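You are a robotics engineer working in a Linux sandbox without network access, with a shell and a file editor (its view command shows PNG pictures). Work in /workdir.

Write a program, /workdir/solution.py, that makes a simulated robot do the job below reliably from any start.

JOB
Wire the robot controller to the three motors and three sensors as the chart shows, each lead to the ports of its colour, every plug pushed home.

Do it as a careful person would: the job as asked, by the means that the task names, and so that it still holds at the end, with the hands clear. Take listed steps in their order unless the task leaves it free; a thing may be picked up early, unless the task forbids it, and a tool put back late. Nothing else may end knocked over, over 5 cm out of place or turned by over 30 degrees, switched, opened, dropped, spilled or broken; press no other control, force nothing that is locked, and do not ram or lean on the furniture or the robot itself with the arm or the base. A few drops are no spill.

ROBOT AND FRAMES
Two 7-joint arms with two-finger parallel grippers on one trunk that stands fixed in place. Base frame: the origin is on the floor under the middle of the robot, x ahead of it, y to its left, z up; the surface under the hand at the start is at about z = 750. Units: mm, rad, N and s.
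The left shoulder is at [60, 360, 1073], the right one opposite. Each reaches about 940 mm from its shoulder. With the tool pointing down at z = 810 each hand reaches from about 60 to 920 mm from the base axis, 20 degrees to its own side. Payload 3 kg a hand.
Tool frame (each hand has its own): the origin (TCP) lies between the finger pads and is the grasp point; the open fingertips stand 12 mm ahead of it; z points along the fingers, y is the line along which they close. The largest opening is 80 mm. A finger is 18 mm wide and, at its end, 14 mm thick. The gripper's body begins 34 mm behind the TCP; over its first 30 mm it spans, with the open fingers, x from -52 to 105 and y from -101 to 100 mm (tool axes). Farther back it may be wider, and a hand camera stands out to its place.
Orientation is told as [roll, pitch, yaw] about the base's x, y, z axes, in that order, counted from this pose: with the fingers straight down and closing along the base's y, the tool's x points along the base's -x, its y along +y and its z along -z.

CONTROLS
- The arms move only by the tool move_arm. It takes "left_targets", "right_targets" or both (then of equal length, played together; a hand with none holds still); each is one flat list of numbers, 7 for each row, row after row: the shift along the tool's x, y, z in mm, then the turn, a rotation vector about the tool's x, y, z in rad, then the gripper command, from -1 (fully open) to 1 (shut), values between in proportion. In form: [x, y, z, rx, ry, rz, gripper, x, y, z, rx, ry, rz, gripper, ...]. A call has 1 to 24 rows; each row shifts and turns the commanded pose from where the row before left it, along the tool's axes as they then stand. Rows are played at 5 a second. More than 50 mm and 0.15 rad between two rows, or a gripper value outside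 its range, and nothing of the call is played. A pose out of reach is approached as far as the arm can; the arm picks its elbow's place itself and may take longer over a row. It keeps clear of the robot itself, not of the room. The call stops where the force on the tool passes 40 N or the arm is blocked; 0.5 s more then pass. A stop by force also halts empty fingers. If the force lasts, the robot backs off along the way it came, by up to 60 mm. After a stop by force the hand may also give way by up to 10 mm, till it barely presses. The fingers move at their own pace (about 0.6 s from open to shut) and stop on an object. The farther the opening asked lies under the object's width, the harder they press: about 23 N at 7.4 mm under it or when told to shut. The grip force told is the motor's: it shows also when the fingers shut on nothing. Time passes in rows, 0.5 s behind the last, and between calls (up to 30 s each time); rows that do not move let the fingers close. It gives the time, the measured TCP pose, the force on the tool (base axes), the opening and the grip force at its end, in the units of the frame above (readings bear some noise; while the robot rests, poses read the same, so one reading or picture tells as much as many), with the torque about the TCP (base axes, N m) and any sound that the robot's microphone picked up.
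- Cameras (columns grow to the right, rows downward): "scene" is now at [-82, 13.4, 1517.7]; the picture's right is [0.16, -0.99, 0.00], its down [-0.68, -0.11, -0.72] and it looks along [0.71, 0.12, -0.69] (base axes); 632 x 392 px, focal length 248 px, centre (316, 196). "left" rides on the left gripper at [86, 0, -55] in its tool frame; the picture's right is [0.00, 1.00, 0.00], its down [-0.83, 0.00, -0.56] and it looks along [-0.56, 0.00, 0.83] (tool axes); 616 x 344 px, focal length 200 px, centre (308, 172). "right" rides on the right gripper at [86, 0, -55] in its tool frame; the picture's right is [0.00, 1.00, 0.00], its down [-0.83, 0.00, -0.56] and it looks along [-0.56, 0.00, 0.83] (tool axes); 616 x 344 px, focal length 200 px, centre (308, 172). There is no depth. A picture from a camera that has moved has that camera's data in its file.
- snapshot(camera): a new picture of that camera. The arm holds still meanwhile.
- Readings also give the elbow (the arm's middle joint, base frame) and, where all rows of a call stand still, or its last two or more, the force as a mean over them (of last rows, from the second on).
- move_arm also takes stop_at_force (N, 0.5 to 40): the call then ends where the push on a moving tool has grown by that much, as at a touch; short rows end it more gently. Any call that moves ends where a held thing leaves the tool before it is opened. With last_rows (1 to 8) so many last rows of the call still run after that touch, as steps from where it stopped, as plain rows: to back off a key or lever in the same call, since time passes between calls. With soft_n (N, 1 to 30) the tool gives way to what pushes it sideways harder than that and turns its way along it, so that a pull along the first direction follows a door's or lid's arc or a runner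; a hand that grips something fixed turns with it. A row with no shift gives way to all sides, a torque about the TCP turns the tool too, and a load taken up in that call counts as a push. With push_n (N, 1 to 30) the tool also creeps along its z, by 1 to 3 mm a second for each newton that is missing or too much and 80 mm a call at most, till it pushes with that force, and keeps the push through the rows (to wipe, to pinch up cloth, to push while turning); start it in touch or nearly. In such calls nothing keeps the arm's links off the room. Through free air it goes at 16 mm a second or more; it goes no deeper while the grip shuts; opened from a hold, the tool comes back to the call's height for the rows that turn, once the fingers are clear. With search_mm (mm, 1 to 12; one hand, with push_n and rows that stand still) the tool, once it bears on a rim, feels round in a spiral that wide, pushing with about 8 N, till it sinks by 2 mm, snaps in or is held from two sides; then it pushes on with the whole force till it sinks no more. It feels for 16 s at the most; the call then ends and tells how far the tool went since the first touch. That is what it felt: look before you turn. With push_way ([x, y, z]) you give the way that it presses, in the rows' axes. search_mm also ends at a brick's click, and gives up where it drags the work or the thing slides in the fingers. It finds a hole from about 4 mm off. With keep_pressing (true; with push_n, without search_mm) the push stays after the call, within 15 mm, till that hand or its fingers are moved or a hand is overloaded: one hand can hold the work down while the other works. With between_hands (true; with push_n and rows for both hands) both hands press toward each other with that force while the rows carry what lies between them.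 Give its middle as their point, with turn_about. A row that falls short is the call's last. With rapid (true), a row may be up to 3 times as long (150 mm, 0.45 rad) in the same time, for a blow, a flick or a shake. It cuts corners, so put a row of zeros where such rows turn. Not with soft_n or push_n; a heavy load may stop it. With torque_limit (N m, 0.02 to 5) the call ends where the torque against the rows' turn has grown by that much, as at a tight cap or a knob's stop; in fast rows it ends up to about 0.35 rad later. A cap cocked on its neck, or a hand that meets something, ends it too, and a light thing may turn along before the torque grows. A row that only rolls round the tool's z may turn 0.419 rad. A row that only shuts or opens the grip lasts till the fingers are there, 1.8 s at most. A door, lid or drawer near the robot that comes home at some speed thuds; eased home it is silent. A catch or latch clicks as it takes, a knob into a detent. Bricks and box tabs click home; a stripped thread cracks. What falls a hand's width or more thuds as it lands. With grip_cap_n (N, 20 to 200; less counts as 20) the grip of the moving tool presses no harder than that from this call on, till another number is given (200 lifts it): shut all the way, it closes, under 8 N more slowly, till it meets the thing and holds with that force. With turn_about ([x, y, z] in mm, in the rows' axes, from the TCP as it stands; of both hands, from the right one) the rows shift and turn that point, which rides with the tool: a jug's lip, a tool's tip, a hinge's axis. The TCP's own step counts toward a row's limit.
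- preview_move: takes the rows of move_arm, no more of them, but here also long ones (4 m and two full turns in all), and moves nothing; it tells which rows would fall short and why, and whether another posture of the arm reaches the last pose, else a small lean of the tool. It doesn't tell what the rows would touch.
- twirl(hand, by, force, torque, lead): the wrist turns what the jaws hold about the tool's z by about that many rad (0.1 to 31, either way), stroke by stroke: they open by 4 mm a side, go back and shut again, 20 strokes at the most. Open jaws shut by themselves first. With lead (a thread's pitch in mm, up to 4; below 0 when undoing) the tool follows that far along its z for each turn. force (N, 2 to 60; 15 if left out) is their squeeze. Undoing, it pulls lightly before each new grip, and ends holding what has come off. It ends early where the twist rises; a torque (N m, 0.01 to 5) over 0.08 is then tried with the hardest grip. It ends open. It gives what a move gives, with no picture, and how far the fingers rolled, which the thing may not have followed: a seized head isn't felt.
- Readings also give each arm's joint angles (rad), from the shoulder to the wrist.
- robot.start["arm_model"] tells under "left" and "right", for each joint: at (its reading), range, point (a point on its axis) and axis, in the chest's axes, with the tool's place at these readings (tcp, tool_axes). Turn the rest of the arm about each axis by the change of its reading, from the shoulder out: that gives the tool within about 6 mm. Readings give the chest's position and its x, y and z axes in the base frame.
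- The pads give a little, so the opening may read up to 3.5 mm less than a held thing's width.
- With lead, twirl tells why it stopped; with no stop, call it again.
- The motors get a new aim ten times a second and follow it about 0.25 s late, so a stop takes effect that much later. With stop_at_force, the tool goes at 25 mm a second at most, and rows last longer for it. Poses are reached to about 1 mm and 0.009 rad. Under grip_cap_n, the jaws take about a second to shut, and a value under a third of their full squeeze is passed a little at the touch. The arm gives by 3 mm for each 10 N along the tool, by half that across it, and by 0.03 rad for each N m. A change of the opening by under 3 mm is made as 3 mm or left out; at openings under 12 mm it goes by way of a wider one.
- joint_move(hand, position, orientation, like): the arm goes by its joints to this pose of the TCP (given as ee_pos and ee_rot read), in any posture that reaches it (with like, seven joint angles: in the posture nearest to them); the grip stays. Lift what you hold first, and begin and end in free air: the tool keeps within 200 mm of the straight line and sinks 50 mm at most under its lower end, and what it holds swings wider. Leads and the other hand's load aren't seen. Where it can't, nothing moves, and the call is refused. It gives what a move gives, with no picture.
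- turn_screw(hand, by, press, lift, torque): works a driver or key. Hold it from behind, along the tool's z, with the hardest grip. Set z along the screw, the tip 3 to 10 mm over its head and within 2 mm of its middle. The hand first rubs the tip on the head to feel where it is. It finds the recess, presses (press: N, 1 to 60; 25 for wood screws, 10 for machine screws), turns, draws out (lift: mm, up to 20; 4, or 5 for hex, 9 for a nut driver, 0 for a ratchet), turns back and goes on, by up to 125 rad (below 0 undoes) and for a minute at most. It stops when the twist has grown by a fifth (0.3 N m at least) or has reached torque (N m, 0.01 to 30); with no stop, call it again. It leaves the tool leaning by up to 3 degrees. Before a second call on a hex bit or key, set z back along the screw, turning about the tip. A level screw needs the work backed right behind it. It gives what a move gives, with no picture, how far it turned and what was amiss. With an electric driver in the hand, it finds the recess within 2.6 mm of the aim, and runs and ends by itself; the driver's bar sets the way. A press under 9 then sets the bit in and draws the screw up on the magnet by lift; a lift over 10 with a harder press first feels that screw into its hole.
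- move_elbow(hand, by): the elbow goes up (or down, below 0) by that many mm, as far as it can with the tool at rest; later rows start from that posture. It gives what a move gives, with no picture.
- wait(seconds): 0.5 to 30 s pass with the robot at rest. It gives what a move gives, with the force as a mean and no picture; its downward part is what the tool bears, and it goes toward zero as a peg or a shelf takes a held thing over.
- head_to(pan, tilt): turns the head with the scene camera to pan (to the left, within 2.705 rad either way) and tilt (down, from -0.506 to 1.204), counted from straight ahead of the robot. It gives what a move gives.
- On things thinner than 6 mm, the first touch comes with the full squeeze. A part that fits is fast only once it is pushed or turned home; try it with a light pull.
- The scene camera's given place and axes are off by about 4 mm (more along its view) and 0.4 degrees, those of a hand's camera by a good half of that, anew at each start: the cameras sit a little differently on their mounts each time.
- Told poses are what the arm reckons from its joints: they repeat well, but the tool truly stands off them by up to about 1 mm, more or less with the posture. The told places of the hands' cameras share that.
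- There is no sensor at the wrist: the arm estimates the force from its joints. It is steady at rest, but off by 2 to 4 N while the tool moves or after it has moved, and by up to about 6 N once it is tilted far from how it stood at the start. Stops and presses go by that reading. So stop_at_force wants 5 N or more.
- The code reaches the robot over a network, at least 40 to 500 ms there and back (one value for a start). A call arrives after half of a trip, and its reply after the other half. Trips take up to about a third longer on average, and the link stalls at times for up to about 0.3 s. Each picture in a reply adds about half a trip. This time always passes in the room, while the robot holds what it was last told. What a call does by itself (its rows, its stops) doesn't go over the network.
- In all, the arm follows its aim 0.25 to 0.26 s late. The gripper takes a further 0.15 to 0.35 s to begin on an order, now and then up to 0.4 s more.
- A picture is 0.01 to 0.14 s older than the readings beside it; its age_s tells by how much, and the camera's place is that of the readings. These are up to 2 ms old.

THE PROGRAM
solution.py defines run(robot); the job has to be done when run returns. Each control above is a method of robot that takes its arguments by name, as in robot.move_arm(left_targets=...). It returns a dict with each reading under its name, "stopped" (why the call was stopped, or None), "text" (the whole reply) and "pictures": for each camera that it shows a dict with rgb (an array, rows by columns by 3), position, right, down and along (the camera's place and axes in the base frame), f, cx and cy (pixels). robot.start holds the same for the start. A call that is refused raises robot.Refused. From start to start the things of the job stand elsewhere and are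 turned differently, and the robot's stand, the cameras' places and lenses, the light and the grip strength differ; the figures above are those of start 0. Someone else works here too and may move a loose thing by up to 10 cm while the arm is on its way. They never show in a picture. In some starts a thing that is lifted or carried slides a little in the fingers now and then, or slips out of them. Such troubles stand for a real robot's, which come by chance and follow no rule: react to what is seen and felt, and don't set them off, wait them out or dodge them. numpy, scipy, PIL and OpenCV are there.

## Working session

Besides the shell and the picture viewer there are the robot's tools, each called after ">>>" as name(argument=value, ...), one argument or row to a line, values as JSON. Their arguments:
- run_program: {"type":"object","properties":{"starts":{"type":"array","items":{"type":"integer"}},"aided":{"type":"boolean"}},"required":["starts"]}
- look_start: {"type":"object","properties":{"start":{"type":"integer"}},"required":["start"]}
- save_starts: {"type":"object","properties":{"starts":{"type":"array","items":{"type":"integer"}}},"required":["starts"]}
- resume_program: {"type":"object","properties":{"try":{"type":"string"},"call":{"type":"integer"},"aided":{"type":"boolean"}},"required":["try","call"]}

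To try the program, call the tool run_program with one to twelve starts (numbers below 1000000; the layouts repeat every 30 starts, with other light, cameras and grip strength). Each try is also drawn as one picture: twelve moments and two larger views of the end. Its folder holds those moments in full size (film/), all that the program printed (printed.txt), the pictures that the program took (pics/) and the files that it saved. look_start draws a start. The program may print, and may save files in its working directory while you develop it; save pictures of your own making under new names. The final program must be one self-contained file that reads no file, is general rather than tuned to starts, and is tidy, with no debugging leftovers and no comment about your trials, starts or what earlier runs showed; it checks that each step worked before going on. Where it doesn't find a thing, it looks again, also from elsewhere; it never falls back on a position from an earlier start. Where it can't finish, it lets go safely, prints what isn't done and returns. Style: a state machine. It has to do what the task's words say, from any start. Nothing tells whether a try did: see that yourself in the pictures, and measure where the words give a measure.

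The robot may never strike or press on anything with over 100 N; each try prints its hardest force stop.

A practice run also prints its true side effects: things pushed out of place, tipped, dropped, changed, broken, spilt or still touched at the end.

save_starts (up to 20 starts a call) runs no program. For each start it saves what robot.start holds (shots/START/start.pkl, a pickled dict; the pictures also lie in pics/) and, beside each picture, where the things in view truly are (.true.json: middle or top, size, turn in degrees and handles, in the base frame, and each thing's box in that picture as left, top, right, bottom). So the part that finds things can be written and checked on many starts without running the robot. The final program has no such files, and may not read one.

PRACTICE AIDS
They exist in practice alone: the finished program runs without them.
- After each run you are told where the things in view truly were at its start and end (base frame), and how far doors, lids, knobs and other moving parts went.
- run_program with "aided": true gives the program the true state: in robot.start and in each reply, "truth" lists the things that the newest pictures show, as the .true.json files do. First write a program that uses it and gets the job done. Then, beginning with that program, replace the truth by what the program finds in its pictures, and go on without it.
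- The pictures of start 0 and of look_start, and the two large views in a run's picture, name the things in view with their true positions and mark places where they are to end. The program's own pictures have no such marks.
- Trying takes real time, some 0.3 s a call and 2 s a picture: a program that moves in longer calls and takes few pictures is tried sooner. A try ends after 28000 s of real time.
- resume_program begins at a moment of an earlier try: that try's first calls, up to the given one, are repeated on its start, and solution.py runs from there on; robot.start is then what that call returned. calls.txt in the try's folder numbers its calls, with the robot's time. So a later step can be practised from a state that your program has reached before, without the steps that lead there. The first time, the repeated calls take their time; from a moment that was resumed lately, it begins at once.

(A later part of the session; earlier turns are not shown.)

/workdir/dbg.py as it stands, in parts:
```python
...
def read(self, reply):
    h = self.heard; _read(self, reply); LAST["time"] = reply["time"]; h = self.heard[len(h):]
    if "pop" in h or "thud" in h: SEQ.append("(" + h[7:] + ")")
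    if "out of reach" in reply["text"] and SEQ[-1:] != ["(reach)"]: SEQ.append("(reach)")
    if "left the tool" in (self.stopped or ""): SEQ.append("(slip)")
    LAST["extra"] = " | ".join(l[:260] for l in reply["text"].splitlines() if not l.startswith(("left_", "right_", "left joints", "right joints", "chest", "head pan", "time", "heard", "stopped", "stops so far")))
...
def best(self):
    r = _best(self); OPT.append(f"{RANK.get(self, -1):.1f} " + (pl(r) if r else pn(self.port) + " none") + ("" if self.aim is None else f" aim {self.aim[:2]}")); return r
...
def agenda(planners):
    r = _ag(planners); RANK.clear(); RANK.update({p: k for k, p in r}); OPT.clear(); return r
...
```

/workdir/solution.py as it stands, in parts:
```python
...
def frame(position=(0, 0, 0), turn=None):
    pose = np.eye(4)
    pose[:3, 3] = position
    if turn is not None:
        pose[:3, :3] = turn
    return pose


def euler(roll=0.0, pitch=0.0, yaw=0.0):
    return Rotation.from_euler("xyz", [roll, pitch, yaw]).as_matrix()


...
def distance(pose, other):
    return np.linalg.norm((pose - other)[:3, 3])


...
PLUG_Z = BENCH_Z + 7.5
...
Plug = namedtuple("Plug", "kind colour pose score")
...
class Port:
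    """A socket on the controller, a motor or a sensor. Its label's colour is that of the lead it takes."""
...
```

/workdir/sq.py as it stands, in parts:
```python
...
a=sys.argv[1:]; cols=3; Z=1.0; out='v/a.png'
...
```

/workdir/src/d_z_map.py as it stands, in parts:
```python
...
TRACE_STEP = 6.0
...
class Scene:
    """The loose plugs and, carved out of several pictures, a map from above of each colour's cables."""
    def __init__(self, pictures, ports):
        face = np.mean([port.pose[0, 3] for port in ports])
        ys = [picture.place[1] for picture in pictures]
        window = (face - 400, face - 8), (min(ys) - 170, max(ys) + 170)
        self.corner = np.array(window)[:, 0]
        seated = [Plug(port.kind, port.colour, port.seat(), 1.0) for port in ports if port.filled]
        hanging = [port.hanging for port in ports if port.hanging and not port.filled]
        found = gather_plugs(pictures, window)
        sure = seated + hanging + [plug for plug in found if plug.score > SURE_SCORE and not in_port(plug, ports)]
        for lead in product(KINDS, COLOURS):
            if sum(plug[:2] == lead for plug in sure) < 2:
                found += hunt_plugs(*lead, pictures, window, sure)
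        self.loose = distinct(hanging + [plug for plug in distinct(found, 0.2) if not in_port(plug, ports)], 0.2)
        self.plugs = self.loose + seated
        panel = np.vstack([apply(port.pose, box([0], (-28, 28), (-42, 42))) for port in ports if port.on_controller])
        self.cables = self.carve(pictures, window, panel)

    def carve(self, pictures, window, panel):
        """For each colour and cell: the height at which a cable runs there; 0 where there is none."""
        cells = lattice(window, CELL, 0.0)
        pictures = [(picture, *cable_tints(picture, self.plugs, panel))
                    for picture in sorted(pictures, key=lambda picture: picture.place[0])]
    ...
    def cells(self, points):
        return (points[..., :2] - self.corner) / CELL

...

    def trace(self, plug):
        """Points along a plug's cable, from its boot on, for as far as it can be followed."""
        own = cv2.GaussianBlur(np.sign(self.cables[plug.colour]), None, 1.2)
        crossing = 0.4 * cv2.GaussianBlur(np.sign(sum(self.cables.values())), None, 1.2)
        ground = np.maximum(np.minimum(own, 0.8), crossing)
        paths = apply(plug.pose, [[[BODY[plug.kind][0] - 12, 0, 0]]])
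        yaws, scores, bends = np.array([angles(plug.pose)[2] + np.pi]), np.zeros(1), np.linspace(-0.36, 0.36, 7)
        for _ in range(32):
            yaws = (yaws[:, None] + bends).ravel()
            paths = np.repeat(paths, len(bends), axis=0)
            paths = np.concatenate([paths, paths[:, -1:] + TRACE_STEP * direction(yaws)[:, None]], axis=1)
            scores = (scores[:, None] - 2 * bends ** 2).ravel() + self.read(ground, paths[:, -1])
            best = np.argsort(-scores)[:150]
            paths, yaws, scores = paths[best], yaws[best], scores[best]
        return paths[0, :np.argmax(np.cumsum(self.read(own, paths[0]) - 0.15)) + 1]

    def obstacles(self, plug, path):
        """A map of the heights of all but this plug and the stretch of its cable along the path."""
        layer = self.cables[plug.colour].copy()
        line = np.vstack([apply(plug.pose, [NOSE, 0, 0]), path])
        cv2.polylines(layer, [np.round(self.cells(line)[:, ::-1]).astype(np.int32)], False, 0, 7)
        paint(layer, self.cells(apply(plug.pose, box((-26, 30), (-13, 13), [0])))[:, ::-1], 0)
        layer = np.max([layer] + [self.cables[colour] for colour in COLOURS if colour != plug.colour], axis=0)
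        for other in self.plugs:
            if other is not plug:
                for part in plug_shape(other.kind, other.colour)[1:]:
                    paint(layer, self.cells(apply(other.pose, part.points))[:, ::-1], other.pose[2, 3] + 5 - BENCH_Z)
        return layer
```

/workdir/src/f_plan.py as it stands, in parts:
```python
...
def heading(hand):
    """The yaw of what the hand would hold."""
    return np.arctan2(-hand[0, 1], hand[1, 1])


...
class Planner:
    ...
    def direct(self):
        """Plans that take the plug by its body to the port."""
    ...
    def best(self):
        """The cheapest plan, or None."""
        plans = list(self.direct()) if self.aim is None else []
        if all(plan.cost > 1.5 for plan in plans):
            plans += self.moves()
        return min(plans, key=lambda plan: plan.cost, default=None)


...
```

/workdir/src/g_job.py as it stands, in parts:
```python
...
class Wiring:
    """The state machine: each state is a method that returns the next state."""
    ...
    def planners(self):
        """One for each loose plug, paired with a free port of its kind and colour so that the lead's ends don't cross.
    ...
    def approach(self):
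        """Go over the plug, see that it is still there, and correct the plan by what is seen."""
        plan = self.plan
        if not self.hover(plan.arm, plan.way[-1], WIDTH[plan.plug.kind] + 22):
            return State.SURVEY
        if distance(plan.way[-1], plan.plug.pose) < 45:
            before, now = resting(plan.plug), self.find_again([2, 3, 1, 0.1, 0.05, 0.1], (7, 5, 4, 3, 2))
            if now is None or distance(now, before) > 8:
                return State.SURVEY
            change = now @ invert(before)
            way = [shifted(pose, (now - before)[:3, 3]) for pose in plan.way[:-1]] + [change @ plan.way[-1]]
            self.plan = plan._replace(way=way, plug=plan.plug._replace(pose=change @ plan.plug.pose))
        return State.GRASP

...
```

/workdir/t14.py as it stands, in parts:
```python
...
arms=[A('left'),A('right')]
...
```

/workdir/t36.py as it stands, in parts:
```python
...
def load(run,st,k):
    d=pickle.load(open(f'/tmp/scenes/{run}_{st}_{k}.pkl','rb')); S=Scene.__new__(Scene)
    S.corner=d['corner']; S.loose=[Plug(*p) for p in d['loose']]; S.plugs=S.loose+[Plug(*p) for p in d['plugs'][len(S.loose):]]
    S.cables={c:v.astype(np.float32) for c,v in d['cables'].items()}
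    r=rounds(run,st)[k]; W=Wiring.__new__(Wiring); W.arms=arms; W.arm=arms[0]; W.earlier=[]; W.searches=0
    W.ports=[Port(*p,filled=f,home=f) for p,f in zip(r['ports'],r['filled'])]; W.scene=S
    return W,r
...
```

```bash
cd /workdir && cat src/a_base.py src/d_rig.py src/e_arm.py; cat t36.py; cat x_res.py; cat build.sh
```

```text
"""Wire a robot controller to three motors and three sensors.

Square plugs are for the motors and round ones for the sensors; each lead joins the two ports of
its kind that are labelled in its colour. The class Wiring at the end is the state machine.

Lengths are mm, angles rad, forces N, poses 4 x 4 matrices in the base frame. The frame of a plug
has x toward its nose and y across its wide side; that of a port has x into it and z up.
"""
from collections import namedtuple
from contextlib import suppress
from dataclasses import dataclass
from enum import Enum, auto
from functools import cache
from itertools import product

import cv2
import numpy as np
from scipy.ndimage import gaussian_filter1d, uniform_filter1d
from scipy.spatial.transform import Rotation

COLOURS = ("red", "yellow", "blue")
BENCH_Z = 750.0
PORT_Z = BENCH_Z + 45.4


# ---------------------------------------------------------------- geometry

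def frame(position=(0, 0, 0), turn=None):
    pose = np.eye(4)
    pose[:3, 3] = position
    if turn is not None:
        pose[:3, :3] = turn
    return pose


def euler(roll=0.0, pitch=0.0, yaw=0.0):
    return Rotation.from_euler("xyz", [roll, pitch, yaw]).as_matrix()


def twist(step):
    """The pose made of a shift (first three) and a rotation vector (last three)."""
    return frame(step[:3], Rotation.from_rotvec(step[3:]).as_matrix())


def untwist(pose):
    return np.r_[pose[:3, 3], Rotation.from_matrix(pose[:3, :3]).as_rotvec()]


def invert(pose):
    return frame(-pose[:3, :3].T @ pose[:3, 3], pose[:3, :3].T)


def apply(pose, points):
    return np.asarray(points, float) @ pose[:3, :3].T + pose[:3, 3]


def shifted(pose, shift):
    """The pose moved along the base axes."""
    return frame(shift) @ pose


def distance(pose, other):
    return np.linalg.norm((pose - other)[:3, 3])


def angles(pose):
    """Roll, pitch and yaw."""
    return Rotation.from_matrix(pose[:3, :3]).as_euler("xyz")


def direction(yaw):
    return np.stack([np.cos(yaw), np.sin(yaw), np.zeros_like(yaw)], axis=-1)


def ramp(value, low, high):
    """0 at low, 1 at high, and level beyond."""
    return np.clip((value - low) / (high - low), 0.0, 1.0)


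def box(xs, ys, zs):
    """The points made of every combination of these coordinates."""
    return np.array(list(product(xs, ys, zs)), float)


def lattice(window, step, height):
    """A level grid of points over a window (x range, y range)."""
    xs, ys = (np.arange(low, high, step) for low, high in window)
    return np.stack(np.meshgrid(xs, ys, [height], indexing="ij"), -1)[:, :, 0]


FINGERS_DOWN = np.diag([-1.0, 1.0, -1.0])


def hand_pose(position, yaw=0.0, lean=0.0):
    """A tool pose whose fingers lean forward from straight down."""
    return frame(position, euler(0, -lean, yaw) @ FINGERS_DOWN)


# ---------------------------------------------------------------- the controller, motors and sensors

LABEL_RISE = 23.2
HOME = 16.0
PANEL = 0.8
MOST_PRESSES = 4
OUTLINE_BIAS = {"red": 0.35, "yellow": -0.2, "blue": 0.1, "motor": 0.0, "sensor": 0.55}


@dataclass(eq=False)
class Port:
    """A socket on the controller, a motor or a sensor. Its label's colour is that of the lead it takes."""

    kind: str
    colour: str
    pose: np.ndarray
    on_controller: bool
    filled: bool = False
    home: bool = False
    presses: int = 0
    hanging: Plug = None

    def seat(self, short=0.0):
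        """The pose of a plug that is that far short of home."""
        return self.pose @ frame([-HOME - short, 0, 0])

    def check(self, pictures, doubt):
        """See whether a plug is in it, and whether that is still home. doubt: how far these pictures may mislead."""
        views = port_views(self, pictures)
        plug = straight_plug(self, views)
        self.hanging = hanging_plug(self, views, plug.score) if plug.score < 0.6 else None
        self.filled = plug.score > 0.2 and not self.hanging
        self.home = (self.filled and self.home
                     and -2 - doubt < shortfall(self, plug, views) < 0.9 + 0.2 * self.presses + doubt)

    def settled(self):
        """Whether its plug is home, or has been pressed as often as is of use."""
        return self.home or self.filled and self.presses >= MOST_PRESSES

    def __str__(self):
        return f"{self.colour} {self.kind} lead at the {'controller' if self.on_controller else self.kind}"


def label_shape(colour):
    return [Part(box([0], (-11, 11), (LABEL_RISE - 7.5, LABEL_RISE + 7.5)), colour)]


def label_spots(pictures, colour):
    """Places of ports whose label would explain a patch of this colour in the pictures."""
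    xs, ys = np.arange(560.0, 960.0, 4.0), np.arange(-700.0, 700.0, 2.0)
    heights = PORT_Z + LABEL_RISE + np.array([-11.5, -4.5, 0, 4.5, 11.5])
    grid = np.stack(np.meshgrid(xs, ys, heights, indexing="ij"), -1)
    total, views = 0.0, 0.0
    for picture in pictures:
        amount = picture.amount(colour, grid)
        band, border = amount[..., 1:4].mean(axis=-1), amount[..., [0, 4]].mean(axis=-1)
        inside = np.mean([np.roll(band, k, axis=1) for k in (-4, -3, 3, 4)], axis=0)
        beside = np.mean([np.roll(band, k, axis=1) for k in (-8, 8)], axis=0)
        offset = grid[:, :, 2] - picture.place
        seen = picture.shows(grid[:, :, 2]) & (np.abs(offset[..., 1]) < 1.1 * offset[..., 0])
        seen = uniform_filter1d(seen.astype(float), 13, axis=1) > 0.99
        total = total + seen * (inside - beside - uniform_filter1d(border, 9, axis=1))
        views = views + seen
    response = cv2.GaussianBlur((total / (views + 0.3)).astype(np.float32), None, 1.0)
    peaks = (response > 0.25) & (response >= cv2.dilate(response, np.ones((15, 15), np.uint8)))
    return [(response[i, j], np.array([xs[i], ys[j], PORT_Z])) for i, j in zip(*np.nonzero(peaks))]


def squareness(pictures, pose):
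    """How much darker the corners of a square hole at this port are than its surroundings."""
    shares = []
    for picture in pictures:
        def light(points):
            return picture.read(picture.rgb, picture.project(apply(pose, points))).mean()

        if picture.shows(apply(pose, box([0], (-9, 9), (-7, 7)))).all():
            shares.append((light(box([0], (-3, 3), (-5.5, 5.5))) - light(box([0], (-5.3, 5.3), (-2, 2))))
                          / light(box([0], (-9, 9), (-7, 7))))
    return np.mean(shares) if shares else 0.0


def find_ports(pictures):
    """The twelve ports from left to right, or None unless all are found."""
    spots = {colour: label_spots(pictures, colour) for colour in COLOURS}

    def along_line(x, slope):
        near = {colour: [spot for spot in spots[colour] if abs(spot[1][0] - x - slope * spot[1][1]) < 14]
                for colour in COLOURS}
        return [(colour, *spot) for colour in COLOURS for spot in sorted(near[colour], key=lambda s: -s[0])[:4]]

    row = max((along_line(x, slope) for x in np.arange(560, 960, 5) for slope in np.linspace(-0.2, 0.2, 11)),
              key=lambda labels: sum(response for _, response, _ in labels))
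    if len(row) < 12:
        return None
    row.sort(key=lambda label: -label[2][1])
    colours, places = [label[0] for label in row], np.array([label[2] for label in row])
    if any(set(colours[first:first + 3]) != set(COLOURS) for first in (0, 3, 6, 9)):
        return None
    for spread in ([5, 3, 0.5], [0.3, 2, 0.5]):
        slope, x = np.polyfit(places[:, 1], places[:, 0], 1)
        starts = [frame([x + slope * y, y, PORT_Z], euler(yaw=-np.arctan(slope))) for y in places[:, 1]]
        poses = [fit(label_shape(colour), start, pictures, spread + [1e-4] * 3, (4, 3, 2)).pose
                 for colour, start in zip(colours, starts)]
        places = np.array([pose[:3, 3] for pose in poses])
    square = np.array([squareness(pictures, pose) for pose in poses])
    kinds = KINDS if square[:6].sum() > square[6:].sum() else KINDS[::-1]
    return [Port(kinds[index // 6], colours[index], pose, 3 <= index < 9) for index, pose in enumerate(poses)]


def port_views(port, pictures):
    """The nearest pictures of a port, all from one camera: two cameras disagree by more than is to be measured."""
    cameras = [view.camera for view in nearest_views(pictures, port.seat())]
    camera = max(cameras, key=cameras.count, default=None)
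    return nearest_views([picture for picture in pictures if picture.camera == camera], port.seat())


def straight_plug(port, views):
    """The best fit of a plug that sits straight in the port."""
    return max((fit_plug(port.kind, port.colour, port.seat(short), views, [3, 2, 1, 0.01, 0.05, 0.05])
                for short in (0, 6)), key=lambda plug: plug.score)


def hanging_plug(port, views, least):
    """A plug of at least that score that has popped out and hangs by its nose in the port's mouth, or None."""
    turns = [euler(0, pitch, yaw) for pitch in (0, -0.25, -0.5) for yaw in np.linspace(-0.75, 0.75, 7)]
    poses = port.pose @ every_pose(box((0, 3, 6), [0], [0]), turns) @ frame([-NOSE, 0, 0])
    scores = sum(rough_score(view, port.kind, port.colour, poses) for view in views)
    if np.max(scores) <= 3 * len(views):
        return None
    plug = settle_plug(port.kind, port.colour, poses[scores.argmax()], views)
    nose = apply(invert(port.pose) @ plug.pose, [NOSE, 0, 0])
    return plug if plug.score > max(least, 0.45) and np.linalg.norm(nose) < 9 and nose[0] < 4 else None


def shortfall(port, plug, views):
    """How far short of home a plug sits in the port, judged against the port's label."""
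    label = fit(label_shape(port.colour), port.pose, views, [2, 2, 1, 1e-4, 1e-4, 1e-4], (4, 3, 2))
    short = -HOME - apply(invert(label.pose), plug.pose[:3, 3])[0]
    return short + OUTLINE_BIAS[port.colour] + OUTLINE_BIAS[port.kind] + PANEL * port.on_controller


# ---------------------------------------------------------------- arms

SHOULDER = np.array([60.0, 360.0, 1073.0])
SHUT, WIDE = 0.0, 80.0
UPRIGHT = [0.0, -0.4, 0.0, 2.3, 0.0, 1.2, 0.0]


class Arm:
    """One arm with its gripper and camera."""

    def __init__(self, robot, side):
        self.robot, self.side = robot, side
        self.sign = 1 if side == "left" else -1
        self.mount = MOUNT
        self.parked = False
        self.heard = ""
        self.pops = 0
        self.read(robot.start)
        self.asked = WIDE

    def read(self, reply):
        self.pose = frame(reply[f"{self.side}_ee_pos"], euler(*reply[f"{self.side}_ee_rot"]) @ FINGERS_DOWN)
        self.force = np.array(reply[f"{self.side}_contact_force"], float)
        self.opening = reply[f"{self.side}_width"]
        self.joints = np.array(reply[f"{self.side}_joint angles"], float)
        self.stopped = reply["stopped"]
        self.listen(reply)

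    def listen(self, reply):
        sounds = " ".join(line for line in reply["text"].splitlines() if line.startswith("heard"))
        self.heard += sounds
        self.pops += sounds.count("pop")

    def take_pops(self):
        """How many plugs were heard to pop out of their ports since this was last asked."""
        pops, self.pops = self.pops, 0
        return pops

    def margin(self, pose):
        """How far the wrist would stay within the arm's reach."""
        reach = pose[:3, 3] - 207 * pose[:3, 2] - SHOULDER * [1, self.sign, 1]
        along = reach @ pose[:3, 2]
        return 719 - np.hypot(along, np.sqrt(reach @ reach - along ** 2) - 88)

    def play(self, rows, **options):
        """Play any number of rows at the opening last asked; True if nothing stopped the hand."""
        self.heard = ""
        jaws = 1 - min(self.asked, WIDE) / 40
        for first in range(0, len(rows), 24):
            targets = [float(value) for row in rows[first:first + 24] for value in (*row, jaws)]
            self.read(self.robot.move_arm(**{f"{self.side}_targets": targets}, **options))
            if self.stopped:
                return False
        return True

    def move(self, *poses, opening=None, step=45.0, touch=None):
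        """Go straight through the poses; True if nothing stopped the hand. touch: the force that stops it."""
        self.asked = self.asked if opening is None else opening
        self.parked = False
        rows, here, turn_step = [], self.pose, min(0.12, 0.015 * step)
        for pose in poses:
            shift, turn = (pose - here)[:3, 3], untwist(invert(here) @ pose)[3:]
            count = int(max(1, np.ceil(np.linalg.norm(shift) / step), np.ceil(np.linalg.norm(turn) / turn_step)))
            for done in range(count):
                axes = here[:3, :3] @ Rotation.from_rotvec(turn * done / count).as_matrix()
                rows.append(np.r_[shift @ axes, turn] / count)
            here = pose
        return self.play(rows, **({} if touch is None else {"stop_at_force": touch}))

    def grip(self, opening):
        self.asked = opening
        self.play([np.zeros(6)] * 2)

    def above(self, height):
        """The present pose, raised to that height if it is lower."""
        return shifted(self.pose, [0, 0, max(0.0, height - self.pose[2, 3])])

    def look(self):
        reply = self.robot.snapshot(camera=self.side)
        self.listen(reply)
        return Picture(reply["pictures"][self.side], self.mount, self.opening, self.side)

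    def park(self):
        if not self.parked:
            self.move(self.above(BENCH_Z + 170), hand_pose([450, 480 * self.sign, BENCH_Z + 280]))
            self.parked = True

    def unwind(self):
        """Set an elbow upright that has drifted round, before a joint comes to its end."""
        if abs(self.joints[2]) > 1.3:
            self.park()
            with suppress(self.robot.Refused):
                self.read(self.robot.joint_move(hand=self.side, position=self.pose[:3, 3].tolist(),
                                                orientation=[0.0] * 3, like=UPRIGHT))
import sys,os
from dev import *
from t14 import arms
def rounds(run,st): return pickle.load(open(rundir(run,st)+'/rounds.pkl','rb'))
def load(run,st,k):
    d=pickle.load(open(f'/tmp/scenes/{run}_{st}_{k}.pkl','rb')); S=Scene.__new__(Scene)
    S.corner=d['corner']; S.loose=[Plug(*p) for p in d['loose']]; S.plugs=S.loose+[Plug(*p) for p in d['plugs'][len(S.loose):]]
    S.cables={c:v.astype(np.float32) for c,v in d['cables'].items()}
    r=rounds(run,st)[k]; W=Wiring.__new__(Wiring); W.arms=arms; W.arm=arms[0]; W.earlier=[]; W.searches=0
    W.ports=[Port(*p,filled=f,home=f) for p,f in zip(r['ports'],r['filled'])]; W.scene=S
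    return W,r
ALL=sorted((int(a),b,int(c)) for a,b,c in (os.path.basename(f)[:-4].split('_') for f in glob.glob('/tmp/scenes/*.pkl')))
if __name__=='__main__':
  for run,st,k in ALL:
    W,r=load(run,st,k); port=W.ports[r['port']]
    p=next((p for p in W.planners() if p.port is port),None)
    if p is None: continue
    S=W.scene; out=[]
    sel=(p.backs>-25)&(p.backs<150)
    strip=p.track[sel][:,None]+np.linspace(-4,4,3)[:,None]*direction(p.yaws[sel]+np.pi/2)[:,None]
    a,b=r['way'][-1][:3,3],r['goal'][:3,3]
    G=r['goal']@invert(r['way'][-1]); a=p.place; b=apply(G,a)
    line=a+np.linspace(0,1,100)[:,None]*(b-a)
    for c in COLOURS:
        if c==p.plug.colour: continue
        h=cv2.remap(S.cables[c],S.cells(strip)[...,::-1].astype(np.float32),None,cv2.INTER_NEAREST).max(axis=1)
        l=cv2.remap(S.cables[c],S.cells(line[None])[...,::-1].astype(np.float32),None,cv2.INTER_NEAREST)[0]
        if (h>0).sum()>=1:
            far=np.linalg.norm(line-a,axis=1)
            out.append(f"{c[0]} over back {p.backs[sel][h>0].min():.0f}..{p.backs[sel][h>0].max():.0f} h {np.median(h[h>0]):.0f}/{h.max():.0f}"+(f" PATH at {far[l>0].min():.0f}..{far[l>0].max():.0f} h {np.median(l[l>0]):.0f}" if (l>0).any() else ''))
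    seq=open(rundir(run,st)+'/log.txt').read().splitlines()[-1]; m=re.search(rf'(?:^| ){k}:(\S+)',seq)
    if out: print(run,st,f'L{int(st)%30}',k,m and m.group(1),f'n={len(rounds(run,st))} z{p.plug.pose[2,3]-750:.0f}',' | '.join(out))


# ======== resume harness
_cal = Wiring.calibrate
def calibrate(self):
    for arm in self.arms:
        arm.asked = WIDE
    for arm in self.arms:
        arm.mount = find_mount(self.look_from(hand_pose([520, 300 * arm.sign, BENCH_Z + 200]), arm)).pose
    return State.FIND_RIG
Wiring.calibrate = calibrate
_ts = Wiring.take_stock
FIRST = [1]
def take_stock(self, pictures):
    if FIRST:
        FIRST.clear()
        for p in self.ports: p.home = True
    _ts(self, pictures)
Wiring.take_stock = take_stock
def squareness(pictures, pose): return pose[1, 3]
#!/bin/bash
# build.sh [dev|final] [extra files]
cd /workdir
if [ "$1" = final ]; then cat src/*.py > solution.py; else shift; cat src/*.py dbg.py "$@" > solution.py; fi
python -m py_compile solution.py && wc -l solution.py
```

```bash
cd /workdir && cat src/c_plug.py; cat runs/037_start212/printed.txt; ls runs/037_start212 | head -30; cat fv.py
```

```text
# ---------------------------------------------------------------- plugs

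KINDS = ("motor", "sensor")
PLUG_Z = BENCH_Z + 7.5
NOSE = 25.5
WIDTH = {"motor": 18.0, "sensor": 15.0}
BODY = {"motor": (-12.5, 15.5), "sensor": (-13.0, 5.2)}
HEADINGS = np.linspace(0, 2 * np.pi, 30, endpoint=False)
SURE_SCORE = 0.38
Plug = namedtuple("Plug", "kind colour pose score")


def turned(*sections):
    """Points of a round part, from (place along the axis, radius) pairs."""
    around = np.linspace(0, 2 * np.pi, 20, endpoint=False)
    return np.array([[x, radius * np.cos(a), radius * np.sin(a)] for x, radius in sections for a in around])


def squared(*sections):
    """Points of a square part, from (place along the axis, width, height, chamfer) sections."""
    return np.vstack([box([x], (cut_y - wide / 2, wide / 2 - cut_y), (cut_z - high / 2, high / 2 - cut_z))
                      for x, wide, high, chamfer in sections for cut_y, cut_z in ((0, chamfer), (chamfer, 0))])


def plug_shape(kind, colour):
    """Cable end, black boot, coloured body and nose."""
    back, front = BODY[kind]
    tail = [Part(turned((back - 26, 2.5), (back - 12, 2.5)), None), Part(turned((back - 12, 3), (back, 4.7)), "black")]
    if kind == "motor":
        body = squared((back, 14.6, 11.6, 0.6), (back + 1.7, 18, 15, 1.6),
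                       (front - 0.8, 18, 15, 1.6), (front, 16.4, 13.4, 1.1))
        return tail + [Part(body, colour), Part(squared((front, 11.5, 7.5, 0.5), (NOSE, 11.5, 7.5, 0.5)), "black")]
    return tail + [Part(turned((back, 5.7), (back + 2.1, 7.5), (front, 7.5)), colour),
                   Part(turned((front, 7.5), (15.2, 7.5)), "metal"), Part(turned((15.2, 4.5), (NOSE, 4.5)), "metal")]


def rough_score(picture, kind, colour, poses):
    """How well plugs at these poses agree with the picture, judged on a few points. Other leads may cover some."""
    def mean(tint, points, doubt=0.5):
        image = picture.tint(tint) + doubt * (picture.tint("lead") - picture.tint(colour))
        pixels = picture.project(points @ poses[:, :3, :3].transpose(0, 2, 1) + poses[:, None, :3, 3])
        return picture.read(image, pixels).mean(axis=1)

    back, front = BODY[kind]
    side = WIDTH[kind] / 2
    body = mean(colour, box(np.linspace(back + 2, front - 2, 5), (3 - side, 0, side - 3), [3]))
    beside = mean(colour, box(np.linspace(back, front, 4), (-side - 4, side + 4), [0]), 0)
    boot = mean("black", box((-21, -18, -15.5), [0], [1]))
    cable = mean(colour, box((-28, -32, -36), [0], [0]))
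    ahead = box((front + 5, front + 8), (-3, 0, 3), [3])
    nose = mean("black" if kind == "motor" else "metal", ahead) - mean(colour, ahead, 0)
    return 3 * body - beside + boot + cable + 0.7 * nose


def fill(picture, shape, pose, colour):
    """The share of the parts' visible area that has their tint, more than made up for where other leads
    hide it, since they hide edges too. None when little of the body shows."""
    hulls = [hull_of(picture, apply(pose, part.points)) for part in shape]
    shares = []
    for part, hull in zip(shape, hulls):
        low, high = part.points.min(axis=0), part.points.max(axis=0)
        points = apply(pose, box(*(np.linspace(a, b, 7)[1:-1] for a, b in zip(low, high))))
        pixels = picture.project(points)
        keep = picture.shows(points) & (depth_inside(hull, pixels) > 0.7)
        if part.tint in COLOURS and keep.mean() < 0.4:
            return None
        for other in hulls:
            if other is not hull:
                keep &= depth_inside(other, pixels) < 0
        if part.tint and keep.sum() >= 6:
            covered = picture.amount("lead", points[keep]).mean() - picture.amount(colour, points[keep]).mean()
            found = picture.amount(part.tint, points[keep]).mean() / (1 - 0.85 * min(covered, 0.5)) ** 2
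            shares += [found] * (3 if part.tint in COLOURS else 1)
    return float(np.mean(shares)) if shares else None


def fit_plug(kind, colour, start, pictures, spread, reaches=(4, 3, 2, 2)):
    """The plug that fits the pictures near the start pose, scored by its edges and its colours."""
    shape = plug_shape(kind, colour)
    pose, support = fit(shape, start, pictures, spread, reaches)
    fills = [share for share in (fill(picture, shape, pose, colour) for picture in pictures) if share is not None]
    return Plug(kind, colour, pose, support * np.mean(fills) if fills else 0.0)


def thick_spots(picture, colour, window, least=0.7):
    """Places at plug height where the colour is too broad for a cable."""
    grid = lattice(window, 2.0, PLUG_Z)
    away = np.linalg.norm(grid - picture.place, axis=-1)
    seen = picture.shows(grid) & (away < 3.2 * (picture.place[2] - PLUG_Z))
    broad = cv2.GaussianBlur(picture.amount(colour, grid) * seen, None, 2.2)
    peaks = (broad > least) & (broad >= cv2.dilate(broad, np.ones((7, 7), np.uint8)))
    return grid[peaks]


def distinct(plugs, least):
    """The plugs of at least that score, and of those at one place only the best."""
    kept = []
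    for plug in sorted(plugs, key=lambda plug: -plug.score):
        if plug.score > least and all(distance(plug.pose, other.pose) > 13 for other in kept):
            kept.append(plug)
    return kept


def every_pose(places, turns):
    poses = np.repeat([frame(turn=turn) for turn in turns], len(places), axis=0)
    poses[:, :3, 3] = np.tile(places, (len(turns), 1))
    return poses


def find_plugs(picture, window):
    """The plugs that lie on the bench within the window (x range, y range)."""
    turns = [euler(yaw=yaw) for yaw in HEADINGS]
    found = []
    for colour in COLOURS:
        for spot in thick_spots(picture, colour, window):
            poses = every_pose(spot + box((-6, -3, 0, 3, 6), (-6, -3, 0, 3, 6), [0]), turns)
            for kind in KINDS:
                scores = rough_score(picture, kind, colour, poses)
                if scores.max() > 3.4:
                    found.append(fit_plug(kind, colour, poses[scores.argmax()], [picture], [4, 4, 1.5, 0.1, 0.05, 0.2]))
    return distinct(found, 0.2)


def nearest_views(pictures, pose, count=3):
    """The pictures that show a plug at this pose from nearest by."""
    axis = apply(pose, box((-20, -10, 0, 10), [0], [0]))
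    showing = [picture for picture in pictures if picture.shows(axis).all()]
    return sorted(showing, key=lambda picture: np.linalg.norm(picture.place - pose[:3, 3]))[:count]


def settle_plug(kind, colour, start, views):
    """Fit a plug to several pictures. A square one may lie rolled, though flat is likelier."""
    tries = []
    for roll in (0, 0.5, -0.5, np.pi / 2) if kind == "motor" else (0,):
        tries.append(fit_plug(kind, colour, start @ frame(turn=euler(roll)), views, [4, 4, 3, 0.15, 0.15, 0.15]))
        if tries[0].score > 0.62:
            break
    return max(tries, key=lambda result: result.score + 0.05 * (result is tries[0]))


def sight_line(picture, place, rises):
    """The points at these heights over a place that the picture shows in the same spot."""
    return place + np.outer(rises, (picture.place - place) / (picture.place - place)[2])


def gather_plugs(pictures, window):
    """The loose plugs found in any of the pictures; the other pictures tell how high each lies."""
    found = [(plug, picture) for picture in pictures for plug in find_plugs(picture, window)]
    plugs, tried = [], []
    for plug, picture in sorted(found, key=lambda pair: -pair[0].score):
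        if not any(other[:2] == plug[:2] and distance(other.pose, plug.pose) < 8 for other in tried):
            tried.append(plug)
            views = nearest_views(pictures, plug.pose)
            poses = every_pose(sight_line(picture, plug.pose[:3, 3], range(0, 42, 3)), [plug.pose[:3, :3]])
            scores = sum((rough_score(view, *plug[:2], poses) for view in views), -0.02 * np.arange(len(poses)))
            plugs.append(settle_plug(*plug[:2], poses[scores.argmax()], views))
    return distinct(plugs, 0.25)


def hunt_plugs(kind, colour, pictures, window, known):
    """A slow search, away from the known plugs, for plugs that lie tilted or half hidden."""
    turns = [euler(0, pitch, yaw) for yaw in HEADINGS for pitch in (0, 0.3, -0.3)]
    taken, plugs = [plug.pose[:3, 3] for plug in known], []
    for picture in pictures:
        for spot in thick_spots(picture, colour, window, 0.6):
            line = sight_line(picture, spot, range(0, 25, 4))
            if all(np.linalg.norm(line - place, axis=1).min() > 12 for place in taken):
                poses = every_pose((line[:, None] + box((-4, 0, 4), (-4, 0, 4), [0])).reshape(-1, 3), turns)
                views = nearest_views(pictures, frame(spot), 4) or [picture]
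                scores = np.mean([rough_score(view, kind, colour, poses) for view in views], axis=0)
                taken.append(poses[scores.argmax(), :3, 3])
                if scores.max() > 2.8:
                    plugs.append(settle_plug(kind, colour, poses[scores.argmax()], views))
    return plugs
Not done: the red sensor lead at the controller is not pushed home.
calls.txt
film
film.png
pics
printed.txt
solution.py
# fv.py RUN START a-b [yc half] : mosaics of the surveys of a final-build run
import sys
from fin import *
def groups(fs):
    G=[];last=-9
    for f in fs:
        n=int(os.path.basename(f).split('_')[0]); d=json.load(open(f[:-4]+'.json'))
        if d['position'][2]>960 and abs(d['right'][0])<0.03:
            if n-last>5 or not G: G.append([])
            G[-1].append(f); last=n
    return [g for g in G if len(g)>=3]
if __name__=='__main__':
    d=rundir(sys.argv[1],sys.argv[2]); fs,P,ports=load_run(d); G=groups(fs)
    a,b=map(int,sys.argv[3].split('-')); yc=float(sys.argv[4]); half=float(sys.argv[5]); ims=[];lab=[]
    print(len(G),[(os.path.basename(g[0])[:4].strip('_'),len(g)) for g in G])
    for k,g in list(enumerate(G))[a:b+1]:
        im,px=mosaic([P(f) for f in g],ports[0].pose[0,3],yc,0.68,half=half,depth=420); ims.append(im); lab.append(f'{k} c{os.path.basename(g[0])[:4]}')
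    mont(ims,4,'v/a.png',1,lab)
```

```bash
cd /workdir && python fv.py 37 212 11-18 -120 260; cat t41.py | head -50; cat fin.py
```

```text
23 [('016', 13), ('067', 12), ('114', 12), ('157', 12), ('198', 12), ('245', 12), ('292', 12), ('331', 14), ('376', 14), ('421', 14), ('464', 14), ('510', 17), ('558', 17), ('608', 17), ('666', 17), ('721', 17), ('774', 17), ('829', 17), ('884', 17), ('939', 17), ('995', 17), ('1050', 17), ('1102', 67)]
from fv import *
d=rundir(37,212); fs,P,ports=load_run(d); G=groups(fs)
for k in (14,17,20):
    pics=[P(f) for f in G[k]]
    for p in ports: p.check(pics,2.3)
    S=Scene(pics,ports); print(k,''.join(str(int(p.filled)) for p in ports),[(p.colour[0]+p.kind[0],p.pose[:3,3].round(),round(p.score,2)) for p in S.loose])
    pickle.dump((dict(corner=S.corner,loose=[tuple(p) for p in S.loose],plugs=[tuple(p) for p in S.plugs],cables=S.cables),[(p.kind,p.colour,p.pose,p.on_controller,p.filled) for p in ports]),open(f'/tmp/s212_{k}.pkl','wb'))
import sys, glob, json, os
from dev import *
from PIL import Image
def shot(f):
    d=json.load(open(f[:-4]+'.json')); d['rgb']=np.array(Image.open(f).convert('RGB')); return d
def load_run(d):
    fs=sorted(glob.glob(d+'/pics/*.png'),key=lambda f:int(os.path.basename(f).split('_')[0]))
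    mounts={h:find_mount(Picture(shot(f'{d}/pics/000_{h}.png'),MOUNT,80.0)).pose for h in ('left','right')}
    fs=[f for f in fs if not os.path.basename(f).startswith('000')]
    P=lambda f:Picture(shot(f),mounts['left' if 'left' in f else 'right'],80.0,'left' in f)
    ports=None
    for n in (4,5,6,10,11,12):
        ports=ports or find_ports([P(f) for f in fs[:n]])
    return fs,P,ports
if __name__=='__main__':
    run=sys.argv[1]; rows=[]
    for d in sorted(glob.glob(f'runs/{int(run):03d}_start*')):
        fs,P,ports=load_run(d); pics=[P(f) for f in fs[-12:]]
        [p.check(pics,0) for p in ports]; sh=[shortfall(p,straight_plug(p,port_views(p,pics)),port_views(p,pics)) if p.filled else None for p in ports]
        print(d[-3:],' '.join(f"{p.colour[0]}{p.kind[0]}{'DC'[p.on_controller]} {'none' if s is None else format(s,'4.1f')}" for p,s in zip(ports,sh)),flush=True)
        tiles=[]
        for p in ports:
            k=int(np.argmin([abs(q.place[1]-p.pose[1,3]-45*np.sign(ports[5].pose[1,3]-17-p.pose[1,3])*0) for q in pics]))
            raw=shot(fs[-12:][k])['rgb']; c=pics[k].project(p.seat(-6)[:3,3]).astype(int)
            t=raw[max(c[1]-36,0):c[1]+44,c[0]-24:c[0]+24][::-1,::-1]
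            tiles.append(cv2.resize(np.ascontiguousarray(t),(120,200),interpolation=cv2.INTER_CUBIC))
        r=np.hstack(tiles); cv2.putText(r,d[-3:],(3,195),0,0.7,(255,0,255),2); rows.append(r)
    cv2.imwrite('v/a.png',np.vstack(rows)[:,:,::-1])
```

View /workdir/v/a.png

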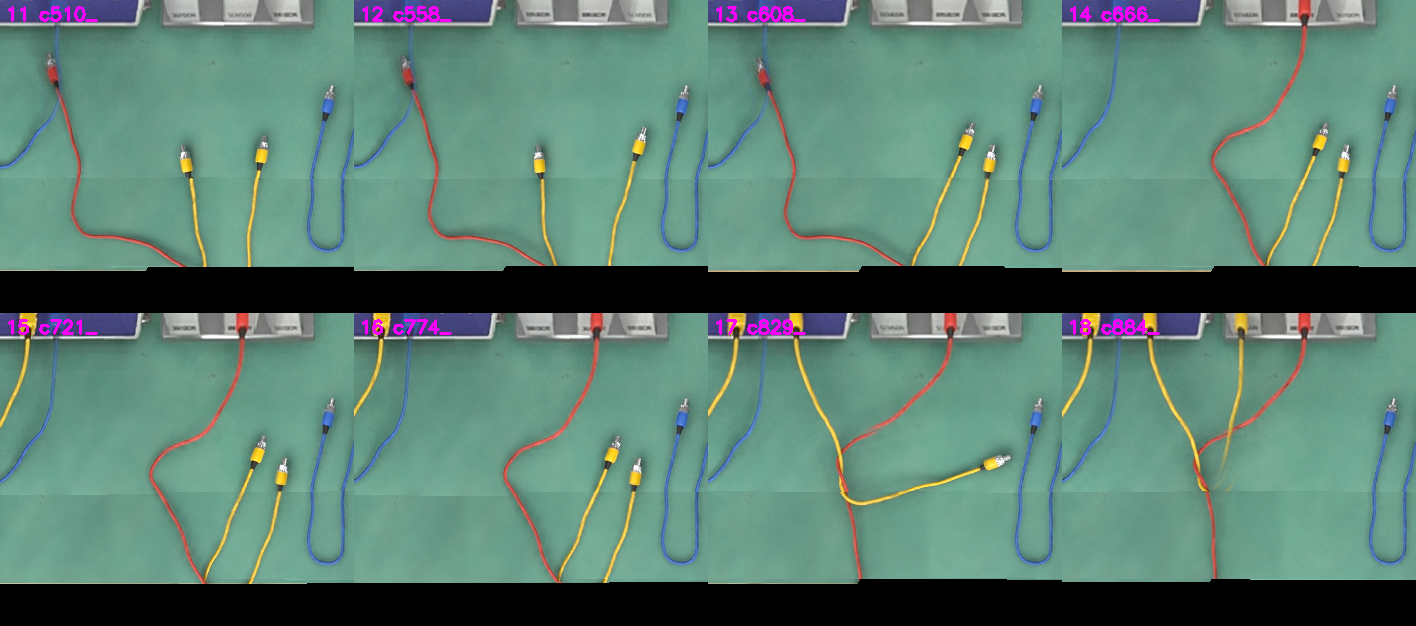

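```bash
cd /workdir && cp -r src old/src_037 && python - <<'EOF'
import re
p='src/d_z_map.py'; s=open(p).read()
s=s.replace('''        self.cables = self.carve(pictures, window, panel)

''','''        self.cables = self.carve(pictures, window, panel)
        for plug in seated:
            if sum(other[:2] == plug[:2] for other in self.plugs) == 1:
                self.loose += self.stand_in(plug)

''')
s=s.replace('''    def trace(self, plug):''','''    def trace(self, plug, steps=32):''')
s=s.replace("for _ in range(32):","for _ in range(steps):")
s=s.replace('''    def obstacles(self, plug, path):''','''    def stand_in(self, seated):
        """For a lead whose free plug is not seen, as when it hangs over the bench's edge: a plug of score 0
        where its cable is last seen. The list is empty if the cable can't be followed far."""
        path = self.trace(seated, 80)
        if len(path) * TRACE_STEP < 250:
            return []
        x, y, _ = path[-1] - path[-5]
        return [seated._replace(pose=frame([*path[-3, :2], PLUG_Z], euler(yaw=np.arctan2(y, x))), score=0.0)]

    def obstacles(self, plug, path):''')
open(p,'w').write(s)
p='src/f_plan.py'; s=open(p).read()
s=s.replace("plans = list(self.direct()) if self.aim is None else []","plans = list(self.direct()) if self.aim is None and self.plug.score > 0 else []")
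open(p,'w').write(s)
p='src/g_job.py'; s=open(p).read()
s=s.replace("        if distance(plan.way[-1], plan.plug.pose) < 45:","        if plan.plug.score > 0 and distance(plan.way[-1], plan.plug.pose) < 45:")
open(p,'w').write(s)
EOF
cat dev.py | head -30; cat dbg.py | head -80; sed -n 1,15p t14.py
cat > t42.py <<'EOF'
from dev import *
from t14 import arms
ims=[]
for k in (14,17,20):
    d,ports=pickle.load(open(f'/tmp/s212_{k}.pkl','rb')); S=Scene.__new__(Scene)
    S.corner=d['corner']; S.loose=[Plug(*p) for p in d['loose']]; S.plugs=[*S.loose]+[Plug(*p) for p in d['plugs'][len(S.loose):]]
    S.cables=d['cables']
    W=Wiring.__new__(Wiring); W.arms=arms; W.arm=arms[0]; W.earlier=[]; W.searches=0
    W.ports=[Port(*p,home=p[-1]) for p in ports]; W.scene=S
    im=np.dstack([np.sign(S.cables['red']+S.cables['yellow']),np.sign(S.cables['yellow']),np.sign(S.cables['blue'])]).astype(np.uint8)*200
    im=cv2.resize(im,None,fx=2,fy=2,interpolation=0)
    px=lambda p:tuple(np.round(S.cells(np.asarray(p))[::-1]*2).astype(int))
    for plug in S.plugs[len(S.loose):]:
        if sum(o[:2]==plug[:2] for o in S.plugs)==1:
            path=S.trace(plug,80); print(k,plug[:2],len(path),path[-1].round())
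            for p in path: cv2.circle(im,px(p),1,(0,255,0),-1)
            S.loose+=S.stand_in(plug)
    opts=[]
    for rank,pl in agenda(W.planners()):
        plan=pl.best()
        if plan:
            print('  ',round(rank,1),pl.port,round(plan.cost,2),plan.arm.side,'grip',plan.way[-1][:3,3].round(),round(heading(plan.way[-1]),2),len(plan.way),None if plan.goal is None else (plan.goal[:3,3].round(),round(heading(plan.goal),2)))
            if plan.plug.score==0:
                cv2.arrowedLine(im,px(plan.way[-1][:3,3]),px(plan.goal[:3,3]),(255,255,255),1)
    ims.append(im[::-1,::-1][:,700:1500])
cv2.imwrite('v/a.png',np.vstack(ims)[:,:,::-1])
EOF
./build.sh final >/dev/null; python t42.py; cp old/final_037.py solution.py
```

```text
import glob, pickle, json, numpy as np, cv2
from mont import mont
def src(names=None):
    return ''.join(open(f).read() for f in sorted(glob.glob('/workdir/src/*.py')))
exec(src())
np.set_printoptions(precision=2,suppress=True,linewidth=200)
def show(pic,items,centre=None,half=(40,30),zoom=6,gam=0.8):
    """items: list of (world points, colour); crop about centre, flipped upright"""
    im=(np.clip(pic.rgb/1.9,0,1)**gam*255).astype(np.uint8)
    if centre is None: x0=y0=0; H,W=im.shape[:2]
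    else:
        c=pic.project(centre).astype(int); W,H=2*half[0],2*half[1]
        x0=int(np.clip(c[0]-half[0],0,616-W)); y0=int(np.clip(c[1]-half[1],0,344-H))
    im=cv2.resize(im[y0:y0+H,x0:x0+W],None,fx=zoom,fy=zoom,interpolation=cv2.INTER_CUBIC)
    for X,col in items:
        for q in (pic.project(X).reshape(-1,2)+0.5-[x0,y0])*zoom-0.5:
            cv2.circle(im,tuple(np.round(q).astype(int).tolist()),1 if zoom>2 else 0,col,-1)
    return np.ascontiguousarray(im[::-1,::-1])
def items(shape,pose,pic,trace=None,col=(255,255,255)):
    return [(apply(pose,p),col) for p,n,t in (trace or outline)(shape,pose,pic)]
def survey(st):
    import glob
    d=glob.glob(f'/workdir/runs/010_start{st}/survey.pkl')[0]
    S=pickle.load(open(d,'rb'))
    s0=pickle.load(open(f'/workdir/shots/{st}/start.pkl','rb'))
    mounts={h:find_mount(Picture(s0['pictures'][h],MOUNT,80.0)).pose for h in ('left','right')}
    for s in S: s['P']=Picture(s['pic'],mounts[s['hand']],s['read'][s['hand']+'_width'])
    return S
def tintmap(p):
    im=np.zeros(p.rgb.shape,np.float32)


# ======== dev only
import pickle as _pk, functools as _ft
np.set_printoptions(precision=1, suppress=True, linewidth=220)
LOG = open("log.txt", "w")
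def log(*a):
    print(*a, file=LOG); LOG.flush()
def ps(p):
    e = np.degrees(Rotation.from_matrix(p[:3, :3]).as_euler("xyz"))
    return f"({p[0,3]:.1f},{p[1,3]:.1f},{p[2,3]:.1f}|r{e[0]:.0f} p{e[1]:.0f} y{e[2]:.0f})"
def hs(p): return ps(p @ frame(turn=FINGERS_DOWN))
CALL = [0]; LAST = {}; SHOTS = []
_play = Arm.play
def play(self, rows, **o):
    ok = _play(self, rows, **o); CALL[0] += (len(rows) + 23) // 24
    log(f"     {self.side[0]} {len(rows)}r {o.get('stop_at_force','')} ->", hs(self.pose), "F", self.force, "w", self.opening, "t", LAST.get("time"), "q", self.joints[[0, 1, 2, 4, 6]], self.heard, (self.stopped or "")[:75], LAST.get("extra", ""))
    return ok
Arm.play = play
_read = Arm.read
def read(self, reply):
    h = self.heard; _read(self, reply); LAST["time"] = reply["time"]; h = self.heard[len(h):]
    if "pop" in h or "thud" in h: SEQ.append("(" + h[7:] + ")")
    if "out of reach" in reply["text"] and SEQ[-1:] != ["(reach)"]: SEQ.append("(reach)")
    if "left the tool" in (self.stopped or ""): SEQ.append("(slip)")
    LAST["extra"] = " | ".join(l[:260] for l in reply["text"].splitlines() if not l.startswith(("left_", "right_", "left joints", "right joints", "chest", "head pan", "time", "heard", "stopped", "stops so far")))
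Arm.read = read
def look(self):
    r = self.robot.snapshot(camera=self.side); CALL[0] += 1; self.listen(r)
    if "heard" in r["text"]: log("     snapshot", r["text"][:200].replace("\n", " ")); SEQ.append("(snapshot sound)")
    shot = r["pictures"][self.side]
    p = Picture(shot, self.mount, self.opening, self.side); p.n = len(SHOTS); p.truth = r.get("truth")
    SHOTS.append(1)
    _pk.dump(dict(shot=shot, mount=self.mount, opening=self.opening, truth=p.truth), open(f"p{p.n:03d}.pkl", "wb"))
    log(f"     pic {p.n}")
    return p
Arm.look = look
_fp = fit_plug
QUIET = [0]
def fit_plug(kind, colour, start, pictures, *a, **k):
    r = _fp(kind, colour, start, pictures, *a, **k)
    if not QUIET[0]: log(f"     fit {colour} {kind} {ps(r.pose)} score {r.score:.2f} moved", untwist(invert(start) @ r.pose)[:3])
    return r
def _quiet(f):
    def g(*a, **k):
        QUIET[0] += 1
        try: return f(*a, **k)
        finally: QUIET[0] -= 1
    return g
_chk = _quiet(Port.check)
SHORT = {}
def check(self, pictures, doubt):
    _chk(self, pictures, doubt); v = port_views(self, pictures)
    SHORT[self] = shortfall(self, _quiet(straight_plug)(self, v), v) if self.filled else None
    if self.hanging: log("   hanging", self, ps(self.hanging.pose), self.hanging.score); SEQ.append("(hanging)")
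Port.check = check
_si = _quiet(Scene.__init__)
def si(self, pictures, ports):
    _si(self, pictures, ports); self.numbers = [p.n for p in pictures]
    log("   filled", "".join("1" if p.filled else "0" for p in ports), "short", [round(float(SHORT[p]), 1) for p in ports if SHORT.get(p) is not None], "pics", [p.n for p in pictures])
    for p in sorted(self.loose, key=lambda p: -p.pose[1, 3]): log(f"   plug {p.colour[0]}{p.kind[0]} {ps(p.pose)} {p.score:.2f}")
Scene.__init__ = si
def pn(port): return f"{port.colour[0]}{port.kind[0]}{'C' if port.on_controller else 'D'}"
def pl(g):
    rel = invert(resting(g.plug))
    return (f"{pn(g.port)} {g.cost:.2f} {g.arm.side[0]} {hs(g.way[-1])} open {g.opening} back {-apply(rel, g.way[-1][:3, 3])[0]:.0f} land {-apply(rel, g.way[0][:3, 3])[0]:.0f} side {apply(rel, g.way[0][:3, 3])[1]:.0f} skew {np.degrees(heading(g.way[-1]) - angles(g.plug.pose)[2]):.0f} ret {np.linalg.norm(g.retreat):.0f}"
            + ("" if g.goal is None else f" goal {hs(g.goal)}"))
OPT = []; RANK = {}
_best = Planner.best
def best(self):
    r = _best(self); OPT.append(f"{RANK.get(self, -1):.1f} " + (pl(r) if r else pn(self.port) + " none") + ("" if self.aim is None else f" aim {self.aim[:2]}")); return r
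Planner.best = best
_ag = agenda
def agenda(planners):
    r = _ag(planners); RANK.clear(); RANK.update({p: k for k, p in r}); OPT.clear(); return r
SEQ = []; ROUNDS = []
def _wrap(name):
    f = getattr(Wiring, name)
    def g(self):
        log(f"{name.upper()} call {CALL[0]} t {LAST.get('time')}", pl(self.plan) if name == "approach" else pn(self.port) if name == "press" else "")
# offline planner test on old runs: RUN:START:round  or  s:START (initial survey)
import sys,time
from dev import *
import sq
class A(Arm):
    def __init__(s,side): s.side=side; s.sign=1 if side=='left' else -1
arms=[A('left'),A('right')]
def draw(im,px,way,opening,goal,retreat):
    for T,op,col in ((way[0],opening,(255,255,255)),(way[-1],18,(255,160,0)))+(((goal,18,(255,0,255)),) if goal is not None else ()):
        F=frame(T[:3,3],euler(yaw=np.arctan2(-T[0,1],T[1,1])))
        for s in(-1,1): cv2.polylines(im,[px(apply(F,[[-8,s*op/2,0],[10,s*op/2,0],[10,s*(op/2+14),0],[-8,s*(op/2+14),0]]))],True,col,1)
    if np.linalg.norm(retreat): cv2.line(im,tuple(px(way[-1][:3,3]).tolist()),tuple(px(way[-1][:3,3]+retreat).tolist()),(0,0,0),1)
if __name__=='__main__':
  ims=[];lab=[]
  for spec in sq.a:
14 ('sensor', 'red') 66 [ 448. -158.  795.]
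   4.0 red sensor lead at the controller 1.71 right grip [ 475. -134.  764.] 0.45 1 (array([ 599., -126.,  764.]), np.float64(1.65))
   10.0 yellow motor lead at the controller 0.0 left grip [689. 283. 765.] -0.01 1 None
   16.0 yellow motor lead at the motor 0.0 left grip [686. 338. 765.] 0.18 1 None
   16.0 yellow sensor lead at the controller 0.01 right grip [ 628. -237.  765.] -0.38 1 None
   22.0 yellow sensor lead at the sensor 0.0 right grip [ 595. -275.  765.] -0.21 1 None
   22.0 red motor lead at the controller 0.0 left grip [643. 377. 766.] 0.49 1 None
   28.0 red motor lead at the motor 0.0 left grip [629. 432. 765.] 0.54 1 None
   28.0 blue sensor lead at the controller 0.0 right grip [ 679. -342.  765.] -0.25 1 None
   34.0 blue sensor lead at the sensor 0.0 right grip [ 685. -393.  765.] -0.31 1 None
17 ('sensor', 'red') 67 [449. -84. 795.]
   4.0 red sensor lead at the controller 2.27 right grip [467. -81. 764.] 0.12 1 (array([631.,  21., 764.]), np.float64(1.32))
   10.0 yellow sensor lead at the sensor 0.0 right grip [ 616. -278.  765.] -1.24 1 None
   16.0 red motor lead at the controller 0.3 left grip [671. 385. 766.] 0.87 1 None
   22.0 red motor lead at the motor 0.0 left grip [610. 406. 766.] 1.13 1 None
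   22.0 blue sensor lead at the controller 0.0 right grip [ 679. -342.  765.] -0.24 1 None
   28.0 blue sensor lead at the sensor 0.0 right grip [ 685. -393.  765.] -0.3 1 None
20 ('sensor', 'red') 67 [447. -84. 795.]
   4.0 red sensor lead at the controller 2.23 right grip [465. -84. 764.] 0.03 1 (array([630.,  19., 764.]), np.float64(1.23))
   10.0 blue sensor lead at the controller 0.0 right grip [ 679. -342.  765.] -0.24 1 None
   16.0 blue sensor lead at the sensor 0.0 right grip [ 685. -393.  765.] -0.29 1 None
```

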